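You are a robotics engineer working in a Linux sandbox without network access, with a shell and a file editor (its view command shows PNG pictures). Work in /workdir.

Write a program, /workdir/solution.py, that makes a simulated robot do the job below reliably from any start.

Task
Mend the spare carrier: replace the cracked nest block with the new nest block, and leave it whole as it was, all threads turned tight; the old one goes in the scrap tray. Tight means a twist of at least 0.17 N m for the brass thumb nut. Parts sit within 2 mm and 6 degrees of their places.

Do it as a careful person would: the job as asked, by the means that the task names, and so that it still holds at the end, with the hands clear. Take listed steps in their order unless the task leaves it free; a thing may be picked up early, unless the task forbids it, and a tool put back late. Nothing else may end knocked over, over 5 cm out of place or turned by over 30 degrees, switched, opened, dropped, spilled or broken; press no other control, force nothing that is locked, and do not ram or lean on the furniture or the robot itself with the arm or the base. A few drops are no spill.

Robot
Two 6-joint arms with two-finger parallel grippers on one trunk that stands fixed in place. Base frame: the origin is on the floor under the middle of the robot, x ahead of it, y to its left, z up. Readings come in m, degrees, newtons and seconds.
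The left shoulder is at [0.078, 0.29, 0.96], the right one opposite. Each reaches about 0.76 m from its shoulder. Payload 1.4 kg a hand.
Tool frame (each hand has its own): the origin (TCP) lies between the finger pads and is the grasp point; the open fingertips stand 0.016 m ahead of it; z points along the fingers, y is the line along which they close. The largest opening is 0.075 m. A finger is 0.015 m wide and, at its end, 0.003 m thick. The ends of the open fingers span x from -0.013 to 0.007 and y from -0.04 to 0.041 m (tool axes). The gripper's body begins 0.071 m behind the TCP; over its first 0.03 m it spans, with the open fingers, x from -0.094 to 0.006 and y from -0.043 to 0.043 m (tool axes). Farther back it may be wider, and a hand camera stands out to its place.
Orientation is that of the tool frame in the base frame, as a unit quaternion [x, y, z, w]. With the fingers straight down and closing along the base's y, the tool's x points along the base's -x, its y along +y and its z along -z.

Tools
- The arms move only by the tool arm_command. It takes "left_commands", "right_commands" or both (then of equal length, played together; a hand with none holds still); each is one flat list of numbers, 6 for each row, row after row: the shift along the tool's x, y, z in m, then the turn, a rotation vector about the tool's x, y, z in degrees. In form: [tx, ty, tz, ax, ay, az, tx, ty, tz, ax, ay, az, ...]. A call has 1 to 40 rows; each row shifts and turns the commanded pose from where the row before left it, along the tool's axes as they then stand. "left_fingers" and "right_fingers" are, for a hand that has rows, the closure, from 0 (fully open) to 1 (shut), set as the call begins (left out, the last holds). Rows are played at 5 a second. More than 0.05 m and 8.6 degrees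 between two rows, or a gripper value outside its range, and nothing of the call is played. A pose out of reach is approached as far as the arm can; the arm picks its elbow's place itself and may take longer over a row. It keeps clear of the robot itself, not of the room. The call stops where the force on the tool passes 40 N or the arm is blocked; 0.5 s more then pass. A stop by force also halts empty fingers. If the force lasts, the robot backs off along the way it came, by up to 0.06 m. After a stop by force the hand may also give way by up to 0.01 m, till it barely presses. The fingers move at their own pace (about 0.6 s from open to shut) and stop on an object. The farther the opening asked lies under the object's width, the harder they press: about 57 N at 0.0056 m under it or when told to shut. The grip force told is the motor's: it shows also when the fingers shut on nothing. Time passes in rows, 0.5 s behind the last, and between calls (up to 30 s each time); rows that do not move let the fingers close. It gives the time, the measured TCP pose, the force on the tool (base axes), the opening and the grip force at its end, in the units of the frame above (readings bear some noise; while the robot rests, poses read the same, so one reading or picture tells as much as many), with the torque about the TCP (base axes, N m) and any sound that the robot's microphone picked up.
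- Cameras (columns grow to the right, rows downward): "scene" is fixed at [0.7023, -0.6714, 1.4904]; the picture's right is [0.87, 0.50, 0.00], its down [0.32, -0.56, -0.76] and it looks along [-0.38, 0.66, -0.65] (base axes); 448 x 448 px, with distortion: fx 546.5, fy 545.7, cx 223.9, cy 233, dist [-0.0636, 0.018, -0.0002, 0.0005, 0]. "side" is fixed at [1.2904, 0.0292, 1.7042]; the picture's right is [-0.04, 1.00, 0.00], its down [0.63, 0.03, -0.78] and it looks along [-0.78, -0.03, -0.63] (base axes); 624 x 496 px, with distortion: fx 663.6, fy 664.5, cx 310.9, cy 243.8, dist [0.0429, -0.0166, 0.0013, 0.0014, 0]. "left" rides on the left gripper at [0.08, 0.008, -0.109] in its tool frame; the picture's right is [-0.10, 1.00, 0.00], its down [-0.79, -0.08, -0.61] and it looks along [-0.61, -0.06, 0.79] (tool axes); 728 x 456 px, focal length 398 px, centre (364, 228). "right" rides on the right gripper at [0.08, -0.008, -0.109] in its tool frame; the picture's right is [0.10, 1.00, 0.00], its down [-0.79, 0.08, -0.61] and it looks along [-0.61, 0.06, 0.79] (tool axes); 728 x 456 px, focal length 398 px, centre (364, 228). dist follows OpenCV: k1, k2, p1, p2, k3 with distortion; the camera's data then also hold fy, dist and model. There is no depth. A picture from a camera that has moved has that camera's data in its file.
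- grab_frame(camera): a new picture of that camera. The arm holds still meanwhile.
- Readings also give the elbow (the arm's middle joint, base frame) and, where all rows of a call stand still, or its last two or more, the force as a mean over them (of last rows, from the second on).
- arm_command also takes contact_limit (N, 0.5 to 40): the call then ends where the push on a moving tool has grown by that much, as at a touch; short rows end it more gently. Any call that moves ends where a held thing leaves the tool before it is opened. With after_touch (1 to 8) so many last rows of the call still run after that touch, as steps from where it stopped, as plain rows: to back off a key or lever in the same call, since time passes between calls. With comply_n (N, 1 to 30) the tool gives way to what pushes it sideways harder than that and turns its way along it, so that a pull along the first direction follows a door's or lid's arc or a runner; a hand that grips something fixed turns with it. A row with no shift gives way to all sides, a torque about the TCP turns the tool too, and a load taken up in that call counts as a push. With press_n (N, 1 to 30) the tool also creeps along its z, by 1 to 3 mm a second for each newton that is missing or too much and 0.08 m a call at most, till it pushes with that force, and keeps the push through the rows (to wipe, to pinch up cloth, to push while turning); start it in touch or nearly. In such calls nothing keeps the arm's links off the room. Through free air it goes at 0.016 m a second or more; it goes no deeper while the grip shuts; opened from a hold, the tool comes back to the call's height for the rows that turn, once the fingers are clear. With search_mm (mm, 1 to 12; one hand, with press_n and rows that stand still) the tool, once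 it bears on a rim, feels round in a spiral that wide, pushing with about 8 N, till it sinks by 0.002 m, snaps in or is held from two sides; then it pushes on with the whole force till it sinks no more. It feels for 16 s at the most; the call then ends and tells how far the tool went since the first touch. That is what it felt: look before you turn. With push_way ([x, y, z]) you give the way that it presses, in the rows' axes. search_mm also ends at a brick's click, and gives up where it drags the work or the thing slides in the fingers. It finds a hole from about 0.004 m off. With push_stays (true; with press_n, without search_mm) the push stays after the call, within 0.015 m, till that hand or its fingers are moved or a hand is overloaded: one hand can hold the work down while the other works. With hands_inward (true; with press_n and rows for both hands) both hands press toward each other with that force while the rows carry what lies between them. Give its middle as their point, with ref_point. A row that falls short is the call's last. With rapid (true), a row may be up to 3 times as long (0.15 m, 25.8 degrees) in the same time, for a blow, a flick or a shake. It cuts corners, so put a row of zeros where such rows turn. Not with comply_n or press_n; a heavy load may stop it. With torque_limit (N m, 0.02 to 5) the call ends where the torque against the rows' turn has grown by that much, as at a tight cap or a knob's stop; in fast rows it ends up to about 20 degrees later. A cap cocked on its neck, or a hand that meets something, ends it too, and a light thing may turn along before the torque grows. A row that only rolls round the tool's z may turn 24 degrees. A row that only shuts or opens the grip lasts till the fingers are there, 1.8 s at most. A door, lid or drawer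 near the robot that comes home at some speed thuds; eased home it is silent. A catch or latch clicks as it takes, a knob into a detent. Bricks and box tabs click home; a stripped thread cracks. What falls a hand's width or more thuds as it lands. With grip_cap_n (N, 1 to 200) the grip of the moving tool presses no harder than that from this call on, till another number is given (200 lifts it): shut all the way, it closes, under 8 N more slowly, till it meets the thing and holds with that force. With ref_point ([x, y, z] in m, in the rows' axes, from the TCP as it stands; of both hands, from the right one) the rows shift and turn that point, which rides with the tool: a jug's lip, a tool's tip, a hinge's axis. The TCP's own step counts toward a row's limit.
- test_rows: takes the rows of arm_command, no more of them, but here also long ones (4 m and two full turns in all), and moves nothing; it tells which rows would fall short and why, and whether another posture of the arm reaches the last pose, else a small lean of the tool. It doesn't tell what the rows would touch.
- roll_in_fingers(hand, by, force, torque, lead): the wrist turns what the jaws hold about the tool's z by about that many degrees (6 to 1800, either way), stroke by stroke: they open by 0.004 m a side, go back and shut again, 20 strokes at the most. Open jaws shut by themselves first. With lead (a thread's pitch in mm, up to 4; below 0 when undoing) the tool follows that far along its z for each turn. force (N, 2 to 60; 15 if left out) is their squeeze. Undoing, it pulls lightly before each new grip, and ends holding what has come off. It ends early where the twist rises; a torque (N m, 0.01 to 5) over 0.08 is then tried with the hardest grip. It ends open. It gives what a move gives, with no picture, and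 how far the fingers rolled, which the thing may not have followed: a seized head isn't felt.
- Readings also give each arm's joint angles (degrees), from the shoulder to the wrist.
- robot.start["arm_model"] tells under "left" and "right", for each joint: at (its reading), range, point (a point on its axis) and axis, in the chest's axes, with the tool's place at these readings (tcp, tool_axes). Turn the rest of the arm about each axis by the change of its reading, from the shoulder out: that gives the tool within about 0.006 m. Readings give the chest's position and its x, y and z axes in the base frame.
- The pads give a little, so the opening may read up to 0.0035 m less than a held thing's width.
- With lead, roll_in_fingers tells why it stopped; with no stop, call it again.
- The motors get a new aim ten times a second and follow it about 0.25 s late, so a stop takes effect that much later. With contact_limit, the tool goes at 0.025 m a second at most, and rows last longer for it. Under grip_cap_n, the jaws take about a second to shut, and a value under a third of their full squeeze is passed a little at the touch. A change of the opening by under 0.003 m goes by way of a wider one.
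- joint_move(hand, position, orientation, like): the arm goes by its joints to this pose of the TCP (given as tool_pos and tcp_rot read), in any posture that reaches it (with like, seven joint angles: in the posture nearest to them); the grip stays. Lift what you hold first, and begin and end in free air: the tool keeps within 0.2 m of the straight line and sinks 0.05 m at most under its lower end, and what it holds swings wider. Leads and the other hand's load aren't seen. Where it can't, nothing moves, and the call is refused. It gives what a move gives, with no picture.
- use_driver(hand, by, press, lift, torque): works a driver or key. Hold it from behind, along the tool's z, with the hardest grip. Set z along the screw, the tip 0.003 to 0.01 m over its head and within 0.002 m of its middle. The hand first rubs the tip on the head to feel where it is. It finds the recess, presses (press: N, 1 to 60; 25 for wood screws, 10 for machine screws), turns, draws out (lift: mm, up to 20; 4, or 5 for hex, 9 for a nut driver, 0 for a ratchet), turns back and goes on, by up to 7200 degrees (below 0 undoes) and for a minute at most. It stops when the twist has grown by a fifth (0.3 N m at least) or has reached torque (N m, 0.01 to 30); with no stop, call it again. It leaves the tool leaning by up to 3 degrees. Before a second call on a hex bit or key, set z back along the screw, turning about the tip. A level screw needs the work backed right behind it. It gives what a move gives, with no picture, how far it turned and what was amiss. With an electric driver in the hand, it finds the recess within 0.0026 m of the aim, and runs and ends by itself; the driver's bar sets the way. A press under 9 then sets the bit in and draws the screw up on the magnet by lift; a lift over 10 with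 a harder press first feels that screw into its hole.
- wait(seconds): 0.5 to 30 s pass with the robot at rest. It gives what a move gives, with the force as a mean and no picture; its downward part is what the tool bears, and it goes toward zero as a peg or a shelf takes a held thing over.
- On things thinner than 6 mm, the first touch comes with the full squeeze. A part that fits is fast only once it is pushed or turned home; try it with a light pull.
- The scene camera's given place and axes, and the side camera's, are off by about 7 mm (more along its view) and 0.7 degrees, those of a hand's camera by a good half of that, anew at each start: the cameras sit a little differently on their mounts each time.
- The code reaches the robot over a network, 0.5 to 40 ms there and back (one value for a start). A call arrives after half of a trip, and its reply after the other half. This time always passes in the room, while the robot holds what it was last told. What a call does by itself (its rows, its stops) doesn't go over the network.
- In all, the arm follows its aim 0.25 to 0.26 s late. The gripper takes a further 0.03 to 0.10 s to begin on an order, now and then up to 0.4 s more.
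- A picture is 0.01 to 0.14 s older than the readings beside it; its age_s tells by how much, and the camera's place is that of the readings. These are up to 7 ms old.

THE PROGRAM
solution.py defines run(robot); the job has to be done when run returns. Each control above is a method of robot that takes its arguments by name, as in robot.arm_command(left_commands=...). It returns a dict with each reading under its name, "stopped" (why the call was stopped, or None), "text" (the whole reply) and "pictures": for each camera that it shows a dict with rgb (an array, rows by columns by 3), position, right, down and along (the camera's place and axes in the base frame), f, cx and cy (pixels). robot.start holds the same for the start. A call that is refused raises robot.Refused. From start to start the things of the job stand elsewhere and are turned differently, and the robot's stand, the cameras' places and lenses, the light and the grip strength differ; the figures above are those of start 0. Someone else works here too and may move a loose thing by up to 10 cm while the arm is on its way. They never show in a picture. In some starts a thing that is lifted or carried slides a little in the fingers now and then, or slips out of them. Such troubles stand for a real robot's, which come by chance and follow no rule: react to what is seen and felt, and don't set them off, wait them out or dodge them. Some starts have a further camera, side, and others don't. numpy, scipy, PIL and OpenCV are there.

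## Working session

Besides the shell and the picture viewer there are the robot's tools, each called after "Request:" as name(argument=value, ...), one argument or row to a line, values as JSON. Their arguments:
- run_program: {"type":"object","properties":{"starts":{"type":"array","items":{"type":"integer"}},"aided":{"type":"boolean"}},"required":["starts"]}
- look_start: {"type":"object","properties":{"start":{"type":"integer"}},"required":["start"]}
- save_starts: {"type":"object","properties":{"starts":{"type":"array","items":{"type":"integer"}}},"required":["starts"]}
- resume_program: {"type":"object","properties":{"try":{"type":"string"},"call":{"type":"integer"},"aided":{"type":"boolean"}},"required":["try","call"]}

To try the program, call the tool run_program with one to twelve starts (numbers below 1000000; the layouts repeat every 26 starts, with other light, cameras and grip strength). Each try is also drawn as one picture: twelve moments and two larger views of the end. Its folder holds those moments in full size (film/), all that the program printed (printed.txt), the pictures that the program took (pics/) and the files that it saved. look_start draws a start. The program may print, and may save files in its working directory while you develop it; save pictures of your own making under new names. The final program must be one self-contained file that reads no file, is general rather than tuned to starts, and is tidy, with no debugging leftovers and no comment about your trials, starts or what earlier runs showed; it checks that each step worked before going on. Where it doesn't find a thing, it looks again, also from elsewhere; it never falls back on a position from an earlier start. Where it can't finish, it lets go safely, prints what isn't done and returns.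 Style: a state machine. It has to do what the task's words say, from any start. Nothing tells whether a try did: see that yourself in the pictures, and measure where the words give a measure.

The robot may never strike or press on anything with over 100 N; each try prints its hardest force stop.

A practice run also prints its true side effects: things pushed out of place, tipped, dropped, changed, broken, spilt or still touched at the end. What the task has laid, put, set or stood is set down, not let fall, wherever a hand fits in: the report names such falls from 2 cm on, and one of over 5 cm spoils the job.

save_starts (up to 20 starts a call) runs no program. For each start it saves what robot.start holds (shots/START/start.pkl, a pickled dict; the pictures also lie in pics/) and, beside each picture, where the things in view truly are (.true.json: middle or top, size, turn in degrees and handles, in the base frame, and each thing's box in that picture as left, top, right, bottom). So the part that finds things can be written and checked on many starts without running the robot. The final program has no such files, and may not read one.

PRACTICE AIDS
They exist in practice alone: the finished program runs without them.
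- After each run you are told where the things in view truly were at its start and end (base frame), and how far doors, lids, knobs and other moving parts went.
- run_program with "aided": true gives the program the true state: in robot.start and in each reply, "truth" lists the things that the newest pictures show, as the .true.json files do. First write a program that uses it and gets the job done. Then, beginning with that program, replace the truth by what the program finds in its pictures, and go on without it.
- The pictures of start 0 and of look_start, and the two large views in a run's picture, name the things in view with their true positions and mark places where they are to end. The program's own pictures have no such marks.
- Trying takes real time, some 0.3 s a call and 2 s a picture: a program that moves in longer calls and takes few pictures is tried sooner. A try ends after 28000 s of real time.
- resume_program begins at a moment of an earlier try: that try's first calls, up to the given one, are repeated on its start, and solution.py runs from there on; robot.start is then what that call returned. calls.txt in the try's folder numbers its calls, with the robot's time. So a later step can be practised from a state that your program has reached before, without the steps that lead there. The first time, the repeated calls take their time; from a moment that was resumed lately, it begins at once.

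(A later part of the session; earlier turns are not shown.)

```bash
cd /workdir; sed -n 1,520p dev/core.py
```

```text
from collections import Counter
from types import SimpleNamespace

import cv2
import numpy as np
from scipy.spatial.transform import Rotation

MM = 0.001
TABLE = 0.800
PLATE = TABLE + 0.022
inv = np.linalg.inv


class Trouble(Exception):
    """A step has not worked; the message says what was seen or felt."""


def first(found):
    return next((item for item in found if item is not None), None)


# ---------------------------------------------------------------- poses

def rotation(vector):
    return cv2.Rodrigues(np.asarray(vector, float))[0]


def rotation_vector(matrix):
    return Rotation.from_matrix(matrix).as_rotvec()


def frame(turn, place):
    pose = np.eye(4)
    pose[:3, :3], pose[:3, 3] = turn, place
    return pose


def at(x=0.0, y=0.0, z=0.0, yaw=0.0, pitch=0.0, roll=0.0):
    """A pose from millimetres and degrees."""
    turn = Rotation.from_euler('ZYX', [yaw, pitch, roll], degrees=True).as_matrix()
    return frame(turn, np.array([x, y, z], float) * MM)


def twist(step):
    """A pose from a shift and a rotation vector."""
    return frame(rotation(step[3:]), step[:3])


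def untwist(pose):
    return np.r_[pose[:3, 3], rotation_vector(pose[:3, :3])]


def nudged(pose, step):
    """The pose shifted and turned about its own origin, in the outer axes."""
    return frame(rotation(step[3:]) @ pose[:3, :3], pose[:3, 3] + step[:3])


def gap(pose, goal):
    """The step that nudges pose into goal."""
    return np.r_[goal[:3, 3] - pose[:3, 3], rotation_vector(goal[:3, :3] @ pose[:3, :3].T)]


def apply(pose, points):
    return np.asarray(points) @ pose[:3, :3].T + pose[:3, 3]


def offset(pose, origin):
    """Where a pose lies from another, in that one's axes: millimetres and degrees."""
    step = untwist(inv(origin) @ pose)
    return np.r_[step[:3] / MM, np.degrees(step[3:])]


def heading(pose):
    return np.degrees(np.arctan2(pose[1, 0], pose[0, 0]))


def wrap(angle, period=360.0):
    return (angle + period / 2) % period - period / 2


def spread(shift, lift, tilt, yaw):
    """Standard deviations of a pose, from millimetres and degrees."""
    return np.r_[np.array([shift, shift, lift]) * MM, np.radians([tilt, tilt, yaw])]


# ---------------------------------------------------------------- outlines of the things

class Outline:
    """Edge points of a thing, and the solids that hide what lies behind it (given in mm).

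    A point may have a side that is the brighter, and a side from which alone it is an edge."""

    def __init__(self, parts=()):
        self.points, self.tangents, self.bright, self.facing = (np.zeros((0, 3)) for _ in range(4))
        self.boxes, self.discs, self.parts = [], [], list(parts)
        for shape, pose in parts:
            self.add(apply(pose, shape.points) / MM, *(v @ pose[:3, :3].T for v in (shape.tangents, shape.bright, shape.facing)))

    def add(self, points, tangents, bright, facing=(0, 0, 0)):
        self.points = np.vstack([self.points, points * MM])
        self.tangents = np.vstack([self.tangents, np.broadcast_to(tangents, points.shape)])
        self.bright = np.vstack([self.bright, np.broadcast_to(bright, points.shape)])
        self.facing = np.vstack([self.facing, np.broadcast_to(facing, points.shape)])

    def line(self, a, b, step=2.5, bright=(0, 0, 0), facing=(0, 0, 0)):
        a, b = np.array(a, float), np.array(b, float)
        length = np.linalg.norm(b - a)
        count = max(1, round(length / step))
        self.add(a + np.outer((np.arange(count) + 0.5) / count, b - a), (b - a) / length, bright, facing)

    def rect(self, x0, x1, y0, y1, z, bright=0, step=2.5, facing=0):
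        """bright and facing: 1 for the inside, -1 for the outside."""
        corners = np.array([(x0, y0, z), (x1, y0, z), (x1, y1, z), (x0, y1, z)], float)
        for a, b in zip(corners, np.roll(corners, 1, axis=0)):
            inward = np.sign(corners.mean(0) - (a + b) / 2) * (a == b) * (1, 1, 0)
            self.line(a, b, step, bright * inward, facing * inward)

    def posts(self, x, y, z0, z1):
        """The four upright edges of a box round the origin."""
        for corner in ((x, y), (x, -y), (-x, y), (-x, -y)):
            self.line((*corner, z0), (*corner, z1), step=2)

    def circle(self, x, y, z, radius, bright=0, count=16):
        angles = np.arange(count) * 2 * np.pi / count
        out = np.c_[np.cos(angles), np.sin(angles), np.zeros(count)]
        self.add(np.array([x, y, z]) + radius * out, np.cross([0, 0, 1], out), -bright * out)

    def box(self, x0, x1, y0, y1, z0, z1):
        self.boxes.append(np.sort(np.array([(x0, y0, z0), (x1, y1, z1)]) * MM, axis=0))

    def disc(self, x, y, z0, z1, radius):
        self.discs.append(np.array([x, y, z0, z1, radius]) * MM)

    def hides(self, points, eye, skin=0.0002):
        rays = eye - points
        rays[np.abs(rays) < 1e-9] = 1e-9
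        hidden = np.zeros(len(points), bool)
        for shape, pose in self.parts:
            hidden |= shape.hides(apply(inv(pose), points), apply(inv(pose), eye))
        for low, high in self.boxes:
            a, b = (low + skin - points) / rays, (high - skin - points) / rays
            hidden |= np.maximum(a, b).min(1) > np.minimum(a, b).max(1).clip(0)
        for x, y, z0, z1, radius in self.discs:
            aside = points[:, :2] - (x, y)
            square, mixed = (rays[:, :2] ** 2).sum(1), (aside * rays[:, :2]).sum(1)
            root = np.sqrt((mixed ** 2 - square * ((aside ** 2).sum(1) - (radius - skin) ** 2)).clip(0))
            a, b = (z0 + skin - points[:, 2]) / rays[:, 2], (z1 - skin - points[:, 2]) / rays[:, 2]
            enter = np.maximum((-mixed - root) / square, np.minimum(a, b)).clip(0)
            hidden |= np.minimum((-mixed + root) / square, np.maximum(a, b)) > enter
        return hidden


STUD = 52.0
STRAP_FOOT, STRAP_TOP, NUT_HEIGHT = 10.0, 22.0, 14.0
PINS = ((-12, 30), (12, -30))


def carrier_outline():
    """Origin: the middle of the plate's top; y runs along the straps; the label is at -x."""
    shape = Outline()
    shape.rect(-79.7, 79.7, -79.7, 79.7, -1.2, -1, 4, facing=1)
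    shape.rect(-79.7, 79.7, -79.7, 79.7, -15.2, -1, 4, facing=-1)
    shape.box(-79, 79, -79, 79, -15, -1.2)
    shape.rect(-70.6, -57.4, -32.15, 32.15, 0.1, 1)
    for end in (-1, 1):
        shape.box(-15, 15, 66 * end, 79 * end, 0, 10)
        for y in (66 * end, 79 * end):
            shape.line((-12, y, 10), (12, y, 10), 1.5)
        for side in (-1, 1):
            shape.circle(66 * side, 66 * end, 0.3, 6, 1, 20)
            shape.box(12 * side, 15 * side, 66 * end, 79 * end, 0, 14)
            shape.line((15 * side, 66 * end, 0), (15 * side, 79 * end, 0), 1.5, (-side, 0, 0))
            for x, facing in ((12, side), (15, -side)):
                shape.line((x * side, 66 * end, 14), (x * side, 79 * end, 14), 1.5, facing=(facing, 0, 0))
            for y in (66 * end, 79 * end):
                shape.line((15 * side, y, 0), (15 * side, y, 14), 1.5)
    return shape


def block_outline():
    """Origin: the middle of the block's foot; y runs along it."""
    shape = Outline()
    shape.rect(-20, 20, -37, 37, 0, 1)
    shape.box(-20, 20, -37, 37, 0, 10)
    shape.rect(-20, 20, -22, 22, 24)
    shape.box(-20, 20, -22, 22, 9, 24)
    shape.rect(-15.9, 15.9, -21.9, 21.9, 28)
    shape.rect(-13.5, 13.5, -19.5, 19.5, 28)
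    shape.rect(-7, 7, -12, 12, 24.1, -1, 2)
    shape.posts(20, 37, 0, 10)
    shape.posts(20, 22, 10, 24)
    for end, (x, y) in zip((1, -1), PINS):
        shape.line((-20, 37 * end, 10), (20, 37 * end, 10))
        shape.circle(x, y, 10, 3.3, -1, 12)
        shape.box(13.5 * end, 15.9 * end, -21.9, 21.9, 23, 28)
        shape.box(-15.9, 15.9, 19.5 * end, 21.9 * end, 23, 28)
        for side in (-1, 1):
            shape.line((20 * side, 22 * end, 10), (20 * side, 37 * end, 10))
    return shape


def strap_outline():
    """Origin: the middle of the strap's underside, on the stud; y runs along it."""
    shape = Outline()
    shape.rect(-10, 10, -26, 26, 12, 0, 1.5)
    shape.rect(-10, 10, -26, 26, 0.2, 0, 2.5)
    shape.posts(10, 26, 0, 12)
    shape.box(-10, 10, -26, 26, 0, 12)
    return shape


def nut_outline():
    """Origin: the middle of the nut's underside."""
    shape = Outline()
    shape.circle(0, 0, 13.3, 12, 0, 48)
    shape.circle(0, 0, 0.5, 12, 0, 48)
    shape.circle(0, 0, 14, 3.3, -1, 16)
    shape.disc(0, 0, 0, 13.3, 12)
    return shape


def tray_outline():
    """The scrap tray. Origin: the middle of its foot; y runs along it."""
    shape = Outline()
    for side in (-1, 1):
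        for inset, z in ((0, 31.5), (3, 31.5), (0, 1.5)):
            shape.line(((62 - inset) * side, -66, z), ((62 - inset) * side, 66, z), step=4)
            shape.line((-53, (75 - inset) * side, z), (53, (75 - inset) * side, z), step=4)
        shape.box(59 * side, 62 * side, -72, 72, 0, 31.5)
        shape.box(-59, 59, 72 * side, 75 * side, 0, 31.5)
    shape.box(-61, 61, -74, 74, 0, 4)
    return shape


CARRIER, BLOCK, STRAP, NUT, TRAY = carrier_outline(), block_outline(), strap_outline(), nut_outline(), tray_outline()
HUES = {'yellow': (36.5, 66), 'brown': (23.5, 36.5), 'orange': (10, 27)}
FINGERTIP = 14.5


def finger_corners(opening, side):
    """Tip (inner, outer), kink, shoulder, the tip's far corner, and the pad's far end, in tool axes."""
    corners = np.array([(6.1, -0.2, 15.2), (6.1, 2.73, 15.2), (6.39, 7.42, -12.08),
                        (6.13, 21.46, -45), (-8.22, -0.2, 13.5), (-45.9, 1.84, -30)])
    return (corners + (0, opening / 2, 0)) * (1, side, 1)


def finger_outline(opening):
    shape = Outline()
    for side in (-1, 1):
        corners = finger_corners(opening, side)
        for a, b, step in ((0, 1, 1), (1, 2, 2), (2, 3, 2.2), (0, 4, 3), (4, 5, 3)):
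            shape.line(corners[a], corners[b], step)
    return shape


# ---------------------------------------------------------------- pictures

PLAN_CELL = 2.0
PLAN = np.arange(0.1, 0.85, PLAN_CELL * MM), np.arange(-0.65, 0.65, PLAN_CELL * MM)


class View:
    """A picture with its camera's pose; outlines are searched for and fitted in it."""

    def __init__(self, picture):
        self.rgb = np.ascontiguousarray(picture['rgb'], np.uint8)
        axes = np.array([picture['right'], picture['down'], picture['along']]).T
        self.pose = frame(Rotation.from_matrix(axes).as_matrix(), picture['position'])
        self.focal = np.array([picture['f'], picture.get('fy', picture['f'])])
        self.centre = np.array([picture['cx'], picture['cy']])
        if picture.get('dist') is not None:
            lens = np.array([[self.focal[0], 0, self.centre[0]], [0, self.focal[1], self.centre[1]], [0, 0, 1]])
            self.rgb = cv2.undistort(self.rgb, lens, np.array(picture['dist'], float))
        self.lab = cv2.GaussianBlur(cv2.cvtColor(self.rgb.astype(np.float32) / 255, cv2.COLOR_RGB2Lab), (0, 0), 0.7)
        self.free = np.zeros(self.rgb.shape[:2], np.uint8)
        self.free[3:-3, 3:-3] = 1
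        self.edge_maps = {}

    def project(self, points):
        """Pixels of points that are given in the camera's axes."""
        return points[..., :2] / points[..., 2:].clip(0.01) * self.focal + self.centre

    def cells(self, pixels):
        rows, columns = self.free.shape
        whole = np.rint(pixels).astype(int)
        return whole[..., 1].clip(0, rows - 1), whole[..., 0].clip(0, columns - 1)

    def mask_fingers(self, mount, opening):
        cover = np.zeros_like(self.free)
        cover[380:] = 1
        for side in (-1, 1):
            corners = self.project(apply(inv(mount), finger_corners(opening, side) * MM))
            tip, outer, kink, shoulder, far, end = corners
            polygon = [far, tip, outer, kink, shoulder, 3 * shoulder - 2 * kink, 3 * end - 2 * far]
            cv2.fillPoly(cover, [np.rint(polygon).astype(np.int32)], 1)
        self.free[cv2.dilate(cover, np.ones((9, 9), np.uint8)) > 0] = 0

    def colour(self, name):
        """For each pixel: 1 where it has the named colour."""
        hue, saturation, value = cv2.split(cv2.cvtColor(
            cv2.GaussianBlur(self.rgb, (0, 0), 0.7).astype(np.float32) / 255, cv2.COLOR_RGB2HSV))
        low, high = HUES[name]
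        return ((hue > low) & (hue < high) & (value > 0.12) & (self.free > 0)) * ((saturation - 0.3) / 0.1).clip(0, 1)

    def share_of(self, name, pose, points, others=()):
        """The share of these points of a thing (mm) that show the named colour, hidden ones aside."""
        points = apply(pose, np.array(points) * MM)
        for solid, place in others:
            points = points[~solid.hides(apply(inv(place), points), apply(inv(place), self.pose[:3, 3]))]
        cells = self.cells(self.project(apply(inv(self.pose), points)))
        return float(self.colour(name)[cells].sum() / max(1, self.free[cells].sum()))

    def patches(self, name, height, area):
        """Places of patches of a colour on a level plane, those nearest to the area (square mm) first."""
        grid = np.dstack([*np.meshgrid(*PLAN, indexing='ij'), np.full((len(PLAN[0]), len(PLAN[1])), height)])
        pixels = self.project(apply(inv(self.pose), grid)).clip(-9, 9999).astype(np.float32)
        plan = cv2.remap(self.colour(name).astype(np.float32), pixels, None, cv2.INTER_LINEAR)
        mask = cv2.morphologyEx((plan > 0.5).astype(np.uint8), cv2.MORPH_CLOSE, np.ones((3, 3)))
        mask = cv2.morphologyEx(mask, cv2.MORPH_OPEN, np.ones((3, 3)))
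        found = []
        for contour in cv2.findContours(mask, cv2.RETR_EXTERNAL, cv2.CHAIN_APPROX_SIMPLE)[0]:
            misfit = abs(np.log((cv2.contourArea(cv2.convexHull(contour)) * PLAN_CELL ** 2 + 1) / area))
            if misfit < 1.4:
                column, row = cv2.minAreaRect(contour)[0]
                found.append((misfit, (PLAN[0][0] + row * PLAN_CELL * MM, PLAN[1][0] + column * PLAN_CELL * MM)))
        return [place for _, place in sorted(found)]

    def unhidden(self, shape, pose, others):
        clear = ((apply(inv(pose), self.pose[:3, 3]) - shape.points) * shape.facing).sum(1) >= 0
        for solid, place in [(shape, pose), *others]:
            back = inv(place)
            clear &= ~solid.hides(apply(back @ pose, shape.points), apply(back, self.pose[:3, 3]))
        return clear

    def normals(self, shape, pose, chosen):
        """Pixels of the chosen edge points, their normals, and the side that should be the brighter."""
        local = inv(self.pose) @ pose
        points = shape.points[chosen]
        pixels = self.project(apply(local, points))
        along = self.project(apply(local, points + 1e-4 * shape.tangents[chosen])) - pixels
        normals = along[:, ::-1] * (-1, 1) / (np.linalg.norm(along, axis=1, keepdims=True) + 1e-12)
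        brighter = self.project(apply(local, points + 1e-4 * shape.bright[chosen])) - pixels
        return pixels, normals, np.sign((brighter * normals).sum(1))

    def edges(self, blur):
        """For each of eight directions: how much of an edge lies across it near each pixel."""
        if blur not in self.edge_maps:
            dx, dy = cv2.Sobel(self.lab, -1, 1, 0) / 8, cv2.Sobel(self.lab, -1, 0, 1) / 8
            angles = np.arange(8) * np.pi / 8
            across = np.array([np.linalg.norm(dx * np.cos(a) + dy * np.sin(a), axis=2) for a in angles], np.float32)
            clean = (across - 1.5 * np.roll(across, 4, axis=0) - 0.2).clip(0)
            round_kernel = cv2.getStructuringElement(cv2.MORPH_ELLIPSE, (2 * blur - 1,) * 2)
            maps = [cv2.GaussianBlur(cv2.dilate(e / (e + 1.5), round_kernel), (0, 0), 0.7 * blur) for e in clean]
            maps = np.array(maps)
            self.edge_maps[blur] = (maps - 0.6 * maps.mean(0) - 0.05) * self.free
        return self.edge_maps[blur]

    def search(self, shape, poses, reach=0.0, step=1.5, blur=2, others=(), keep=1):
        """The best matches among the poses, each also shifted by up to reach (mm) along its x and y."""
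        line = np.arange(-int(reach / step), int(reach / step) + 1) * step * MM
        shifts = np.array([(x, y, 0) for x in line for y in line])
        maps, found = self.edges(blur), []
        sparse = np.arange(len(shape.points)) % (1 + len(shape.points) // 400) == 0
        for pose in poses:
            chosen = self.unhidden(shape, pose, others) & sparse
            normals = self.normals(shape, pose, chosen)[1]
            channel = np.rint(np.arctan2(normals[:, 1], normals[:, 0]) * 8 / np.pi).astype(int) % 8
            local = inv(self.pose) @ pose
            points = apply(local, shape.points[chosen])[None] + (shifts @ local[:3, :3].T)[:, None]
            scores = maps[(channel, *self.cells(self.project(points.astype(np.float32))))].sum(1)
            found.append((scores.max(), pose @ frame(np.eye(3), shifts[scores.argmax()])))
        return [pose for _, pose in sorted(found, key=lambda item: -item[0])[:keep]]

    def nearest_edges(self, pixels, normals, brighter, radius):
        """How far along its normal each point's edge lies (pixels), and how distinct that edge is."""
        steps = np.arange(-radius - 1, radius + 1.01, 0.5)
        profile = 0
        for aside in (-1.5, 0, 1.5):
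            grid = (pixels + aside * normals[:, ::-1] * (-1, 1))[:, None] + steps[:, None] * normals[:, None]
            profile = profile + cv2.remap(self.lab, grid.astype(np.float32), None, cv2.INTER_LINEAR) / 3
        change = profile[:, 2:] - profile[:, :-2]
        size = np.linalg.norm(change, axis=2) * (change[..., 0] * brighter[:, None] >= 0)
        before, middle, after, steps = size[:, :-2], size[:, 1:-1], size[:, 2:], steps[2:-2]
        strength = middle / (middle + 4) * ((middle >= before) & (middle > after) & (middle > 1))
        best = np.arange(len(size)), (strength * np.exp(-0.5 * (steps / (0.8 * radius)) ** 2)).argmax(1)
        bend = np.minimum(before[best] - 2 * middle[best] + after[best], -1e-6)
        return steps[best[1]] + (0.25 * (before[best] - after[best]) / bend).clip(-0.25, 0.25), strength[best]

    def fit(self, shape, pose, sigma, radii=(6, 4, 3, 2, 2), others=(), prior=None):
        """Fits the outline to the picture's edges, held near the prior pose by sigma.

        Gives the pose, the share of the visible outline that lies on edges, and its number of points."""
        back = inv(pose if prior is None else prior)
        for radius in radii:
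            chosen = self.unhidden(shape, pose, others)
            chosen &= self.free[self.cells(self.project(apply(inv(self.pose) @ pose, shape.points)))] > 0
            if chosen.sum() < 8:
                return pose, 0.0, 0
            pixels, normals, brighter = self.normals(shape, pose, chosen)
            offsets, weights = self.nearest_edges(pixels, normals, brighter, radius)
            targets, own = pixels + offsets[:, None] * normals, shape.points[chosen]
            for turn in range(6):
                local = inv(self.pose) @ pose
                points = apply(local, own)
                miss = ((targets - self.project(points)) * normals).sum(1)
                slope = np.c_[normals, -(normals * points[:, :2]).sum(1) / points[:, 2]]
                slope = (slope * self.focal[0] / points[:, 2:]) @ local[:3, :3]
                slope = np.c_[slope, np.cross(own, slope)]
                trust = weights / (1 + (miss / max(0.6, 0.5 * radius * 0.7 ** turn)) ** 2) ** 2
                normal = slope.T @ (slope * trust[:, None]) + np.diag(sigma ** -2.0)
                pose = pose @ twist(np.linalg.solve(normal, slope.T @ (trust * miss) - untwist(back @ pose) / sigma ** 2))
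        return pose, float(((np.abs(miss) < 0.9) & (weights > 0.25)).mean()), int(chosen.sum())

    def match(self, shape, poses, reach, sigma, others=()):
        """Searches and then fits; gives the best of the fits."""
        scale = self.focal[0] * MM / np.linalg.norm(poses[0][:3, 3] - self.pose[:3, 3])
        step = 2.0 if reach > 10 else 1.0
        blur = int(np.clip(round(0.6 * step * scale), 1, 3))
        starts = self.search(shape, poses, reach, step, blur, others, keep=3)
        radii = (3 * blur + 1, 2 * blur + 1, blur + 1, 2, 2)
        return max((self.fit(shape, start, sigma, radii, others) for start in starts), key=lambda fit: fit[1] * fit[2] ** 0.5)


def level(place, height, yaw=0.0):
    """An upright pose at a place on the bench (m)."""
    return frame(at(yaw=yaw)[:3, :3], (place[0], place[1], height))


def levelled(pose, height):
    return level(pose[:2, 3], height, heading(pose))


# ---------------------------------------------------------------- an arm

class Chain:
    """The kinematics of the six moving joints."""
    JOINTS = [0, 1, 3, 4, 5, 6]

    def __init__(self, start, hand):
        model, chest = start['arm_model'][hand], frame(np.array(start['chest axes']).T, start['chest position'])
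        self.zero = np.radians(model['at'])[self.JOINTS]
        self.limits = np.radians(model['range'])[self.JOINTS]
        self.limits[5] *= 0.95
        self.points = apply(chest, model['point'])[self.JOINTS]
        axes = (np.array(model['axis']) @ chest[:3, :3].T)[self.JOINTS]
        self.axes = axes / np.linalg.norm(axes, axis=1, keepdims=True)
        tool = chest @ frame(np.array(model['tool_axes']).T, model['tcp'])
        self.tool = frame(Rotation.from_matrix(tool[:3, :3]).as_matrix(), tool[:3, 3])

    def forward(self, joints):
        """The tool's pose and its Jacobian."""
        moved, points, axes = np.eye(4), np.zeros((6, 3)), np.zeros((6, 3))
        for i, (point, axis) in enumerate(zip(self.points, self.axes)):
            points[i], axes[i] = apply(moved, point), moved[:3, :3] @ axis
            turn = rotation(axis * (joints[i] - self.zero[i]))
            moved = moved @ frame(turn, point - turn @ point)
        pose = moved @ self.tool
        return pose, np.vstack([np.cross(axes, pose[:3, 3] - points).T, axes.T])

    def solve(self, goal, joints):
        for _ in range(40):
            pose, jacobian = self.forward(joints)
            miss = gap(pose, goal)
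            if np.abs(miss).max() < 1e-5:
                return joints
            step = np.linalg.solve(jacobian.T @ jacobian + 1e-5 * np.eye(6), jacobian.T @ miss)
            joints = joints + step * min(1, 0.3 / np.abs(step).max())
        return None


class Arm:
    """Moves a hand to true poses: allows for the joints' friction and for the error of their readings."""
    FRICTION = np.radians([0.46, 3.0, 0.8, 0.65, 0.68, 0.6])  # the shoulder's is for a metre of reach
    PLAY = np.radians([0.16, 0, 0, 0, 0, 0])
    SAG = np.radians([0, -0.2, 0, 0, 0, 0])
    SMALLEST = np.radians([0.08, 0.7, 0.2, 0.12, 0.12, 0.4])
    STRAIGHTEST = 35.0
    JOINT_ERROR = np.radians([1.2, 1.2, 1.2, 1.5, 1.5, 2.0])
    LOOSE_ERROR = spread(2.5, 2.5, 0.4, 0.4)

    def __init__(self, robot, hand):
        self.robot, self.hand = robot, hand
        self.chain = Chain(robot.start, hand)
        self.joints, self.sticking = np.zeros(6), np.zeros((2, 6))
        self.errors = np.zeros(15)
        self.doubt = np.diag(np.r_[self.JOINT_ERROR, self.LOOSE_ERROR, np.ones(3)] ** 2)
        self.note(robot.start)
        self.command, self.last_look = self.read, self.joints
        self.mount = inv(self.read) @ View(robot.start['pictures'][hand]).pose
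        self.nominal_mount, self.mount_share, self.astray = self.mount, 0.0, True
        self.calibrate(robot.start['pictures'][hand])

    def note(self, reply):
        self.reply = reply
        self.note_pose(frame(Rotation.from_quat(reply[self.hand + '_tcp_rot']).as_matrix(), reply[self.hand + '_tool_pos']))
        self.opening = reply[self.hand + '_opening'] / MM
        self.gripping = reply[self.hand + '_finger_force'] > 5
        self.moment = np.array(reply[self.hand + '_moment'])

    def note_pose(self, read):
        rough = np.radians(self.reply[self.hand + '_joint angles'])[Chain.JOINTS]
        self.read, self.motors = read, first((self.chain.solve(read, rough), rough))
        self.come_from(self.joints)

    def come_from(self, joints):
        """Within its play, a joint stays behind its motor on the side that it came from."""
        self.joints = np.clip(joints, self.motors - self.PLAY, self.motors + self.PLAY)

    def correction(self, joints):
        return self.chain.forward(joints)[1] @ self.errors[:6] + self.errors[6:12]

    @property
    def pose(self):
        return nudged(self.chain.forward(self.joints)[0], self.correction(self.joints))

    def joints_for(self, goal, near):
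        """The joint readings at which the tool truly stands at the goal, or None."""
        for _ in range(2):
            near = self.chain.solve(nudged(goal, -self.correction(near)), near)
            if near is None:
```

```bash
cd /workdir; sed -n 520,720p dev/core.py
```

```text
            if near is None:
                break
        return near

    def learn(self, carrier, seen, moved):
        """Kalman update of the reading errors from the carrier as seen; gives the carrier's level pose."""
        keep = np.exp(-np.linalg.norm((self.joints - self.last_look) * (1, 1, 1, 1, 1, 0.3)) / 2 - 0.02)
        self.last_look = self.joints
        before = self.pose
        in_tool = inv(before) @ seen
        fade = np.r_[np.ones(6), np.full(6, keep), np.ones(3)]
        noise = np.r_[np.zeros(6), self.LOOSE_ERROR ** 2 * (1 - keep ** 2), np.ones(3) if moved else spread(0.3, 0, 0, 0.1)[[0, 1, 5]] ** 2]
        self.errors[12:] = 0
        self.errors, self.doubt = self.errors * fade, self.doubt * np.outer(fade, fade) + np.diag(noise)
        gain = None
        for _ in range(3):
            tool = self.pose
            seen = tool @ in_tool
            level = nudged(carrier, np.r_[self.errors[12:14], 0, 0, 0, self.errors[14]])
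            if gain is None:
                lever = np.eye(6)
                lever[:3, 3:] = np.cross(np.eye(3), seen[:3, 3] - tool[:3, 3]).T
                slope = np.c_[lever @ self.chain.forward(self.joints)[1], lever, -np.eye(6)[:, [0, 1, 5]]]
                total = slope @ self.doubt @ slope.T + np.diag(spread(0.1, 0.2, 0.15, 0.1) ** 2)
                gain, first = self.doubt @ slope.T @ inv(total), self.errors
                self.doubt = self.doubt - gain @ slope @ self.doubt
            self.errors = first + gain @ (gap(seen, level) + slope @ (self.errors - first))
        return nudged(carrier, np.r_[self.errors[12:14], 0, 0, 0, self.errors[14]])

    def look(self):
        picture = self.robot.grab_frame(camera=self.hand)['pictures'][self.hand]
        if self.mount_share < 0.85 and self.opening > 70:
            self.calibrate(picture)
        view = View(picture)
        self.note_pose(view.pose @ inv(self.nominal_mount))
        view.pose = self.pose @ self.mount
        view.mask_fingers(self.mount, self.opening)
        return view

    def calibrate(self, picture):
        """Finds where the camera truly sits on the hand, from the outline of the fingers."""
        view = View(picture)
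        view.pose = np.eye(4)
        shape = Outline([(finger_outline(self.opening), inv(self.nominal_mount))])
        starts = view.search(shape, [at(z=z) for z in np.arange(-15, 15.1, 1.5)], 9, 0.6, 1, keep=3)
        for start in starts:
            shift, share, _ = view.fit(shape, start, spread(3, 5, 0.3, 0.3), (4, 3, 2, 2), prior=np.eye(4))
            if share > self.mount_share:
                self.mount, self.mount_share = self.nominal_mount @ inv(shift), share

    def posture(self, goal):
        """The joints for a pose, with the elbow up and the wrist unflipped, or None."""
        side, (x, y) = (1 if self.hand == 'left' else -1), goal[:2, 3] - self.chain.points[0, :2]
        swivel = np.arctan2(-side * y, x)
        roll = np.radians(wrap(heading(goal) - 180)) + side * swivel
        return self.joints_for(goal, np.array([swivel, 0.6, 1.3, 0.9, 1.57, np.clip(roll, -2, 2)]))

    def room(self, *goals):
        """The least angle (degrees) that a joint has to spare at any of these poses."""
        least = 90.0
        for goal in goals:
            joints = self.posture(goal)
            if joints is None:
                return -90.0
            spare = np.minimum(joints - self.chain.limits[:, 0], self.chain.limits[:, 1] - joints)
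            least = min(least, np.degrees(spare.min()), np.degrees(joints[2]) - self.STRAIGHTEST)
        return least

    def send(self, commands, **options):
        """Plays one row for each commanded pose."""
        rows, last = [], self.command
        for command in commands:
            whole, origin = gap(last, command), last
            size = max(np.linalg.norm(whole[:3]) / 0.045, np.linalg.norm(whole[3:]) / np.radians(8.3))
            parts = int(size / (3 if options.get('rapid') else 1)) + 1
            for part in range(parts):
                pose = nudged(origin, whole * (part + 1) / parts)
                step = untwist(inv(last) @ pose)
                rows.append((np.r_[step[:3], np.degrees(step[3:])], pose))
                last = pose
        for first in range(0, len(rows), 40):
            batch = rows[first:first + 40]
            options[self.hand + '_commands'] = [float(value) for row, _ in batch for value in row]
            self.note(self.robot.arm_command(**options))
            self.command = batch[-1][1]
            if self.reply['stopped'] or 'out of reach' in self.reply['text']:
                self.command, self.astray = self.read, True
                raise Trouble('the %s arm stopped short: %s' % (self.hand, self.reply['stopped'] or 'out of reach'))

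    def anchor(self):
        """Tells the arm, in free air, an absolute pose, so that its command is known exactly."""
        goal = self.read
        self.note(self.robot.joint_move(
            hand=self.hand, position=goal[:3, 3].tolist(), like=list(self.reply[self.hand + '_joint angles']),
            orientation=Rotation.from_matrix(goal[:3, :3]).as_quat().tolist()))
        self.command, self.astray = goal, False

    def lead(self):
        """How far the commanded joints are ahead of the read ones."""
        commanded = self.chain.solve(self.command, self.joints)
        return np.zeros(6) if commanded is None else commanded - self.joints

    def friction(self, joints):
        reach = np.linalg.norm(self.chain.forward(joints)[0][:2, 3] - self.chain.points[0, :2])
        return self.FRICTION * (1, reach, 1, 1, 1, 1)

    def lag(self, joints):
        """The lead at which each joint moves backward (first row) and forward (second row)."""
        return (self.sticking + [[-1], [1]]) * self.friction(joints) + self.SAG

    def follow(self, path, rest=1, **options):
        """Plays a path of joint readings, each joint's command leading by its friction."""
        joints, lead, commands = self.joints, self.lead(), []
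        for after in path:
            lead = np.clip(lead + 4 * (after - joints), *self.lag(after))
            joints = after
            commands.append(self.chain.forward(joints + lead)[0])
        self.send(commands + commands[-1:] * rest, **options)
        if len(path) > 4:
            self.come_from(path[-4])

    def move(self, *goals, pace=20.0, swing=7.5, **options):
        """Goes straight through the goals, by at most pace (mm) and swing (degrees) a row."""
        path, last = [self.joints], self.pose
        for goal in goals:
            whole = gap(last, goal)
            parts = int(max(np.linalg.norm(whole[:3]) / MM / pace, np.degrees(np.linalg.norm(whole[3:])) / swing)) + 1
            for part in range(parts):
                path.append(self.joints_for(nudged(last, whole * (part + 1) / parts), path[-1]))
                if path[-1] is None:
                    raise Trouble('a pose is out of reach of the %s arm' % self.hand)
            last = goal
        self.follow(path[1:], rapid=swing > 8, **options)

    def raised(self, joints, height):
        """The joints with the shoulder lifted, where need be, till the tool is at that height."""
        joints = joints.copy()
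        for _ in range(2):
            pose, jacobian = self.chain.forward(joints)
            joints[1] += max(0, height - pose[2, 3] - self.correction(joints)[2]) / min(jacobian[2, 1], -0.15)
        return joints

    def travel(self, goal):
        """Goes by the joints from one place in free air to another, in an arch."""
        target, start = self.posture(goal), self.pose
        if target is None:
            raise Trouble('a pose is out of reach of the %s arm' % self.hand)
        distance = np.linalg.norm(goal[:3, 3] - start[:3, 3])
        parts = int(max(distance / 0.04, np.abs(target - self.joints).max() / np.radians(12), 2)) + 1
        path = []
        for share in np.arange(1, parts + 1) / parts:
            arch = min(0.04, 0.3 * distance) * min(1, 4 * share, 4 * (1 - share))
            height = start[2, 3] + share * (goal[2, 3] - start[2, 3]) + arch
            path.append(self.raised(self.joints + share * (target - self.joints), height))
        self.follow(path, rest=2, rapid=True)

    def miss(self, goal):
        return gap(self.pose, goal)

    def settle(self, goal, across=1.0, along=1.5, tries=6, axis=(0, 0, 1)):
        """Works the tool to the goal, to within so many mm across and along an axis.

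        Only those joints are moved that have far enough to go; how hard they stick is learnt on the way."""
        weights = np.array([1, 1, 0.7, 0.04, 0.04, 0.06])
        self.sticking *= 0.8
        for _ in range(tries):
            miss = self.miss(goal)
            if np.linalg.norm(np.cross(miss[:3], axis)) < across * MM and abs(miss[:3] @ axis) < along * MM \
                    and np.linalg.norm(miss[3:]) < np.radians(1.5 * across):
                return
            before, jacobian = self.joints, self.chain.forward(self.joints)[1] * weights[:, None]
            used = np.ones(6, bool)
            while True:
                step = np.zeros(6)
                step[used] = np.linalg.lstsq(jacobian[:, used], miss * weights, rcond=None)[0]
                worth = np.where(used, np.abs(step) / self.SMALLEST, np.inf)
                if worth.min() >= 1 or used.sum() == 1:
                    break
                used[worth.argmin()] = False
            way, lag, friction = ((step > 0).astype(int), np.arange(6)), self.lag(before), self.friction(before)
            rest = np.clip(self.lead(), lag.mean(0) - friction / 2, lag.mean(0) + friction / 2)
            self.send([self.chain.forward(before + np.where(used, step + lag[way], rest))[0]])
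            self.sticking[way] += used * 0.5 * np.clip(before + step - self.joints, -0.008, 0.008) / friction
            self.sticking = self.sticking.clip(-1, 1)

    def jaws(self, opening, force=200.0):
        """Sets the fingers to an opening (mm), pressing with at most that force."""
        closure = float(np.clip(1 - opening / 75.0, 0, 1))
        self.send([self.command], grip_cap_n=force, **{self.hand + '_fingers': closure})


def lifted(pose, height):
    return nudged(pose, [0, 0, height * MM, 0, 0, 0])


def grip_pose(x, y, z, yaw, pitch=0.0, roll=0.0):
    """The tool with the middle of its fingertips at a point (mm), fingers down, the camera toward -x at yaw 0.

    With a pitch the fingers point away from the camera's side."""
    return at(x, y, z, yaw, -pitch, roll) @ at(pitch=180) @ at(1.0, 0, -FINGERTIP)
```

```bash
cd /workdir; sed -n 1,440p dev/job.py
```

```text
from core import *


# ---------------------------------------------------------------- what is known of the bench

BLOCK_FACES = [(x, y, 24) for x in (-18, -11, 11, 18) for y in (-18, -9, 0, 9, 18)]
TRAY_FLOOR = [(x, y, 4) for x in (-45, 0, 45) for y in (-58, -29, 0, 29, 58)]
TRAY_FLOOR_HEIGHT = 4.0
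OLD, NEW = 'brown', 'yellow'


def forward_of(pose, direction=0.0):
    """The pose of a thing that looks the same when turned by half a turn, with its x nearer to the direction."""
    return pose if abs(wrap(heading(pose) - direction)) <= 90 else pose @ at(yaw=180)


class Bench:
    """Finds the things in pictures, and keeps the poses of the carrier and its parts."""

    def __init__(self, robot):
        self.robot = robot
        self.cameras = [name for name in ('scene', 'side') if name in robot.start['pictures']]
        self.carrier, self.known = None, {}
        self.parts = {'block': (BLOCK, np.eye(4))}
        for end in (1, -1):
            self.parts['strap', end] = STRAP, at(0, end * STUD, STRAP_FOOT)
            self.parts['nut', end] = NUT, at(0, end * STUD, STRAP_TOP)
        self.unsure = set()

    def overviews(self):
        for name in self.cameras:
            yield View(self.robot.grab_frame(camera=name)['pictures'][name])

    def solids(self, but=None):
        """The carrier and its parts as they stand, for hiding what lies behind them."""
        parts = [(shape, self.carrier @ pose) for name, (shape, pose) in self.parts.items() if name != but]
        return [(CARRIER, self.carrier)] + parts

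    def assembly(self):
        """The outline of the carrier with those parts whose place is certain."""
        shape = Outline([(CARRIER, np.eye(4))] + [part for name, part in self.parts.items() if name not in self.unsure])
        shape.parts += [self.parts[name] for name in self.unsure if name in self.parts]
        return shape

    def spot_carrier(self, view):
        """The carrier anywhere in a picture, starting from patches that may be a nut or the old block."""
        shape = self.assembly()
        seeds = [(place, (-STUD, STUD)) for place in view.patches('yellow', PLATE + 0.03, 700)[:6]]
        seeds += [(place, (0,)) for place in view.patches(OLD, PLATE + 0.02, 2400)[:3]]
        for place, shifts in seeds:
            poses = [level(place, PLATE, yaw) @ at(y=y) for yaw in range(-90, 90, 5) for y in shifts]
            pose, share, count = view.match(shape, poses, 12, spread(10, 8, 2, 3))
            if share > 0.55 and count > 200:
                return pose
        return None

    def see(self, arm, view=None, held=()):
        """A picture from the hand, by which the carrier's pose and the arm's errors are put right."""
        view, shape, pose = view or arm.look(), self.assembly(), None
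        known = self.known.get(arm.hand)
        if known is not None:
            pose, share, count = view.match(shape, [known @ at(z=z) for z in (-3, 0, 3)], 7, spread(5, 4, 1, 1.5), held)
        if known is None or share < 0.55 or count < 80:
            near = self.carrier if known is None else known
            poses = [near @ at(z=z, yaw=yaw) for yaw in range(-12, 13, 3) for z in (-15, -5, 5, 15)]
            pose, share, count = view.match(shape, poses, 46, spread(20, 15, 4, 5), held)
            if share < 0.55 or count < 120:
                pose = self.spot_carrier(view)
        if pose is None:
            self.known.pop(arm.hand, None)
            raise Trouble('the carrier is not where it was last seen')
        moved = known is None or (np.abs(offset(pose, known))[[0, 1, 5]] > (6, 6, 2.5)).any()
        if moved and known is not None:
            self.known.clear()
        self.carrier = self.known[arm.hand] = arm.learn(levelled(pose, PLATE) if moved else known, pose, moved)
        view.pose = self.carrier @ inv(pose) @ view.pose
        return view

    def nut_rise(self, view, end):
        """How far (mm) a nut stands above its seat."""
        others = self.solids(('nut', end))
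        poses = [self.carrier @ at(0, end * STUD, STRAP_TOP + rise) for rise in np.arange(-1, 9, 0.5)]
        start = view.search(NUT, poses, blur=1, others=others)[0]
        pose, share, count = view.fit(NUT, start, spread(0.1, 3, 0.1, 0.01), (3, 2, 2), others)
        if share < 0.5 or count < 25:
            raise Trouble('a thumb nut is not seen on its stud')
        height = offset(pose, self.carrier)[2]
        self.parts['nut', end] = NUT, at(0, end * STUD, height)
        return height - STRAP_TOP

    def fit_strap(self, view, end, states, blur):
        """Fits of a strap, begun from the likeliest of some angles and heights: share, count, angle, height."""
        others = self.solids(('strap', end))
        poses = [self.carrier @ self.strap_pose(end, *state) for state in states]
        for start in view.search(STRAP, poses, blur=blur, others=others, keep=5):
            pose, share, count = view.fit(STRAP, start, spread(0.4, 1.5, 1.5, 3), (2 * blur, blur + 1, 2, 2), others)
            local = inv(self.carrier) @ pose
            yield share, count, wrap(end * heading(local) - 60, 180) + 60, local[2, 3] / MM

    def strap_state(self, view, end):
        """How far (degrees) a strap's heel is swung toward the robot, and its height (mm) over the plate."""
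        states = [(angle, height) for angle in range(-30, 150, 2) for height in self.strap_rests(angle)]
        share, count, angle, height = max(self.fit_strap(view, end, states, 2), key=lambda fit: fit[0] * fit[1] ** 0.5)
        if share < 0.5 or count < 25:
            raise Trouble('a strap clamp is not seen on its stud')
        self.parts['strap', end] = STRAP, self.strap_pose(end, angle, height)
        return angle, height

    def held_strap_height(self, view, end, angle, height):
        """The height of a strap that the fingers hold near an angle and a height; that height if they hide it."""
        states = [(angle + turn, height + rise) for turn in range(-6, 7, 2) for rise in range(-4, 5)]
        share, count, _, seen = max(self.fit_strap(view, end, states, 1))
        return seen if share > 0.5 and count >= 15 else height

    @staticmethod
    def strap_rests(angle):
        """The heights at which a strap may lie: on its support, on the support's lugs, or on the plate."""
        return [height for height, low, high in ((10, -8, 8), (14, -30, -2), (14, 2, 80), (0, 70, 110),
                                                 (10, 70, 80), (14, 100, 150)) if low <= angle <= high]

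    @staticmethod
    def strap_pose(end, angle, height):
        """A strap's pose on the carrier, with y toward its heel."""
        return at(0, end * STUD, height, end * angle + (0 if end > 0 else 180))

    def block_near(self, view, colour, poses, reach, sigma):
        pose, share, count = view.match(BLOCK, poses, reach, sigma, self.solids('block'))
        return pose if share > 0.52 and count > 60 and view.share_of(colour, pose, BLOCK_FACES) > 0.5 else None

    def spot_block(self, view, colour, near=None):
        """A loose block anywhere in a picture, standing on the bench, in a tray or on the carrier."""
        places = view.patches(colour, TABLE + 0.02, 4200)[:5]
        if near is not None:
            places = sorted(places + [near[:2, 3]], key=lambda place: np.linalg.norm(place - near[:2, 3]))
        heights = TABLE + 0.003, TABLE + 0.014, PLATE + 0.003
        return first(self.block_near(view, colour, [level(place, z, yaw) for yaw in range(-90, 90, 6) for z in heights],
                                     24, spread(10, 10, 6, 4)) for place in places)

    def tray_near(self, view, poses, reach, others=()):
        pose, share, count = view.match(TRAY, poses, reach, spread(10, 3, 1, 3), self.solids() + list(others))
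        found = share > 0.36 and count > 40 and view.share_of('orange', pose, TRAY_FLOOR, others) > 0.5
        return levelled(pose, TABLE) if found else None

    def spot_tray(self, view):
        return first(self.tray_near(view, [level(place, TABLE, yaw) for yaw in range(-90, 90, 4)], 20)
                     for place in view.patches('orange', TABLE + 0.02, 21000)[:2])


# ---------------------------------------------------------------- the job

LOOSE = 5.3         # mm that a nut is undone: the strap clears its lugs and the nut stays on the thread
PITCH = 1.0         # mm of a nut's thread
TIGHT = 0.17        # N m
NUT_GRIP, STRAP_GRIP, BLOCK_GRIP = 30.0, 55.0, 50.0
SWUNG = 89.0        # degrees that a strap is swung to free the block
CARRY = 16.5        # mm over the plate at which a block passes above the pins and below the loosened nuts
LANE = -55.0        # x of the free strip along the front of the plate
HOVER = 58.0        # mm over the plate at which the fingertips clear everything on the carrier
ROOM = 5.0          # degrees that every joint keeps from its limit
OWN_HAND = {1: 'left', -1: 'right'}


class Nut:
    """A thumb nut's height over its seat: its turns are counted, and pictures check the count."""

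    def __init__(self):
        self.rise, self.doubt, self.tight = 0.0, 0.05 ** 2, True

    def turned(self, angle):
        self.rise += angle / 360 * PITCH
        self.doubt += 0.06 ** 2 * abs(angle) / 360

    def seen(self, rise):
        self.doubt += max(0, abs(rise - self.rise) - 0.8) ** 2
        trust = self.doubt / (self.doubt + 0.3 ** 2)
        self.rise += trust * (rise - self.rise)
        self.doubt *= 1 - trust


class Job:
    """The state machine. Each state looks first, does one step, checks it and names the next state."""
    TRIES = 6
    CARRYING = 'scrap', 'seat', 'hand_over'

    def __init__(self, robot):
        self.robot, self.bench = robot, Bench(robot)
        self.arms = {hand: Arm(robot, hand) for hand in ('left', 'right')}
        self.arm, self.parked = self.arms['left'], set()
        self.nuts, self.end, self.wanted = {1: Nut(), -1: Nut()}, 1, OLD
        self.block, self.tray, self.in_hand = None, None, None
        self.left_to_do = ['free the cracked block', 'put it in the scrap tray', 'seat the new block',
                           'clamp it and tighten the nuts']
        self.state, self.visits = 'survey', Counter()

    def run(self):
        while self.state != 'finish':
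            self.step()
        self.guarded(self.let_go)
        for arm in self.arms.values():
            self.guarded(self.park, arm)
        print('Not done: %s.' % '; '.join(self.left_to_do) if self.left_to_do else 'The carrier is mended.')

    def step(self):
        key = self.state, self.end, self.wanted
        self.visits[key] += 1
        try:
            self.state = getattr(self, self.state)() if self.visits[key] <= self.TRIES else 'finish'
        except (Trouble, self.robot.Refused) as trouble:
            print('%s: %s' % (key[0], trouble))
            if self.state in self.CARRYING and self.holds_block() and self.visits[key] % 2:
                return
            self.guarded(self.let_go)
            self.guarded(self.back_off, self.arm)
            if self.arm.astray:
                self.guarded(self.park, self.arm)
            if self.state in self.CARRYING:
                self.state = 'pick'

    def guarded(self, action, *arguments):
        for _ in range(2):
            try:
                return action(*arguments)
            except (Trouble, self.robot.Refused) as trouble:
                print('%s: %s' % (action.__name__, trouble))

    def done(self, step):
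        if step in self.left_to_do:
            self.left_to_do.remove(step)

    # ------------------------------------------------------------ getting about

    @property
    def carrier(self):
        return self.bench.known.get(self.arm.hand, self.bench.carrier)

    @property
    def nut(self):
        return self.nuts[self.end]

    def holds_block(self):
        return self.in_hand is not None and self.arm.gripping and 40 < self.arm.opening < 46.5

    def let_go(self):
        """Sets a held block down on whatever lies below it, and frees the fingers."""
        arm = self.arm
        if self.holds_block():
            for _ in range(12):
                before = arm.pose
                arm.move(lifted(before, -9), pace=3)
                if before[2, 3] - arm.pose[2, 3] < 3 * MM:
                    break
            self.block = arm.pose @ self.in_hand
        self.in_hand = None
        if arm.gripping:
            arm.jaws(arm.opening + (4 if arm.opening < 21 else 12))

    @staticmethod
    def back_off(arm):
        """Lifts a hand that is low till it clears the things on the bench."""
        rise = (PLATE - arm.pose[2, 3]) / MM + HOVER + FINGERTIP
        if rise > 5 and arm.posture(lifted(arm.pose, rise)) is not None:
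            arm.move(lifted(arm.pose, rise), pace=10)
        elif rise > 5:
            arm.follow([arm.raised(arm.joints, arm.pose[2, 3] + rise * MM * part / 6) for part in range(1, 7)])

    def park(self, arm):
        if arm.hand not in self.parked:
            side = 1 if arm.hand == 'left' else -1
            self.back_off(arm)
            arm.travel(grip_pose(250, 470 * side, 1000, 30 * side, 12))
            self.parked.add(arm.hand)
            if arm.astray:
                self.guarded(arm.anchor)

    def use(self, hand):
        """Makes way for an arm; one that has not seen the carrier yet looks at it from well above."""
        self.park(self.arms['left' if hand == 'right' else 'right'])
        self.parked.discard(hand)
        self.arm = self.arms[hand]
        for attempt in range(3):
            if hand in self.bench.known:
                break
            if attempt:
                self.park(self.arm)
                self.parked.discard(hand)
                self.find_carrier()
            self.view_from_above(self.bench.carrier, (0, 35, -35)[attempt])
            self.guarded(self.bench.see, self.arm)
        if hand not in self.bench.known:
            raise Trouble('the %s hand does not see the carrier' % hand)
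        return self.arm

    def view_from_above(self, thing, turn=0.0):
        """Brings the open hand to where its camera looks down on a thing."""
        arm = self.arm
        x, y = thing[:2, 3] - arm.chain.points[0, :2]
        facing = level(thing[:2, 3], PLATE, np.degrees(np.arctan2(y, x)))
        pose = first(pose for ahead in (15, -25, -65, -105, -145) for pitch in (12, 22)
                     for pose in [facing @ grip_pose(ahead, 0, 95, turn, pitch)] if arm.room(pose) > ROOM)
        if pose is None:
            raise Trouble('the %s hand cannot get near enough to look' % arm.hand)
        if arm.opening < 70:
            arm.jaws(75)
        arm.travel(pose)

    def find_carrier(self):
        pose = first(self.bench.spot_carrier(view) for view in self.bench.overviews())
        if pose is not None:
            self.bench.carrier = levelled(pose, PLATE)
        return pose is not None

    # ------------------------------------------------------------ states

    def survey(self):
        """Finds the carrier, from the fixed cameras or else by looking along the bench."""
        for arm in self.arms.values():
            self.park(arm)
        if not self.find_carrier():
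            pose = first(self.bench.spot_carrier(view) for view in self.sweep())
            if pose is None:
                raise Trouble('the carrier is not to be seen')
            self.bench.carrier = levelled(pose, PLATE)
        return 'loosen'

    def sweep(self):
        """Pictures from the hands, from several places over the bench."""
        for hand, side in (('left', 1), ('right', -1)):
            self.park(self.arms['left' if hand == 'right' else 'right'])
            self.parked.discard(hand)
            self.arm = self.arms[hand]
            self.arm.jaws(75)
            for yaw in (-40, -10, 20):
                self.arm.travel(at(0, 300 * side, 0, yaw * side) @ grip_pose(420, 0, 980, 0, 15))
                yield self.arm.look()

    def loosen(self):
        """Undoes a thumb nut as far as its thread safely allows."""
        self.nut.tight = False
        grasp = self.reach_nut(1)
        self.run_nut(grasp, LOOSE)
        self.leave_nut(grasp)
        return 'swing_out' if self.wanted == OLD else 'swing_in'

    def swing_out(self):
        """Lifts a strap out of its support and lays it crosswise beside the block."""
        self.swing(SWUNG, 0.0)
        if self.end > 0:
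            self.end = -1
            return 'loosen'
        self.done('free the cracked block')
        self.block = self.carrier
        return 'pick'

    def pick(self):
        """Takes the wanted block, wherever it is, with a hand that can also bring it to its goal."""
        bench = self.bench
        if self.wanted == OLD:
            self.find_tray()
        if 'block' in bench.parts:
            self.block = self.carrier @ bench.parts['block'][1]
        else:
            self.find_block()
        if self.wanted == OLD and self.in_tray(self.block):
            return self.scrapped()
        if self.wanted == NEW and self.seated(self.block):
            return self.new_seated()
        hand, pitch, turn, direct = self.plan_pick()
        arm = self.use(hand)
        if 'block' in bench.parts:
            self.block = self.carrier @ bench.parts['block'][1]
        arm.jaws(58)
        self.block = forward_of(self.block, turn)
        arm.travel(self.over(self.block, pitch))
        self.block = forward_of(self.see_block(), turn)
        arm.move(lifted(self.block_grip(self.block, pitch), 18))
        arm.settle(lifted(self.block_grip(self.block, pitch), 18), 1.5, 3)
        self.block = forward_of(self.see_block(), turn)
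        grip = self.block_grip(self.block, pitch)
        arm.move(grip, pace=5)
        arm.settle(grip, 2, 1.5, 3)
        arm.jaws(0, BLOCK_GRIP)
        bench.parts.pop('block', None)
        self.in_hand = inv(arm.pose) @ self.block
        if not self.holds_block():
            raise Trouble('the fingers shut to %.0f mm, not on the block' % arm.opening)
        raised = level(self.block[:2, 3], max(self.block[2, 3] + 0.006, PLATE + CARRY * MM), heading(self.block))
        self.carry(raised, pace=4)
        self.measure_in_hand(arm.look())
        arm.settle(raised @ inv(self.in_hand), 2.5, 2, 3)
        return 'hand_over' if not direct else 'scrap' if self.wanted == OLD else 'seat'

    def scrap(self):
        """Sets the cracked block down in the scrap tray."""
        arm = self.arm
        for _ in range(3):
            spot = self.spot_in_tray(arm, self.tray, self.in_hand)
            if spot is None:
                raise Trouble('the scrap tray is out of reach')
            above = level(spot[:2, 3], PLATE + 0.021, heading(spot))
            self.carry(*self.route(above))
            view = arm.look()
            self.measure_in_hand(view)
            tray = self.bench.tray_near(view, [self.tray @ at(yaw=yaw) for yaw in range(-12, 13, 3)], 30,
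                                        [(BLOCK, arm.pose @ self.in_hand)])
            before, self.tray = self.tray, tray
            if tray is None:
                self.find_tray(before)
            if np.linalg.norm(self.tray[:2, 3] - before[:2, 3]) < 0.04:
                break
        spot = self.spot_in_tray(arm, self.tray, self.in_hand)
        if spot is None:
            raise Trouble('the scrap tray is out of reach')
        self.carry(level(spot[:2, 3], above[2, 3], heading(spot)), lifted(spot, 6), pace=6)
        self.set_down(spot)
        self.block = self.bench.spot_block(arm.look(), OLD, spot)
        if self.block is None or not self.in_tray(self.block):
            raise Trouble('the cracked block is not seen in the scrap tray')
        return self.scrapped()

    def scrapped(self):
        self.done('put it in the scrap tray')
        self.wanted, self.block = NEW, None
        return 'pick'

    def hand_over(self):
        """Sets the block down on the front of the plate, where either hand can take it."""
        spot = self.carrier @ at(LANE)
        self.carry(*self.route(lifted(spot, CARRY)))
        self.see_held()
        spot = self.carrier @ at(LANE)
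        self.carry(lifted(spot, 6), pace=5)
        self.set_down(spot)
        return 'pick'

    def seat(self):
        """Slides the new block in under the nuts and lowers it on to the two pins."""
        arm = self.arm
        self.carry(*self.route(self.carrier @ at(LANE, 0, CARRY)))
        self.see_held()
        self.hold_at(at(-36, 0, CARRY), 1.5)
```

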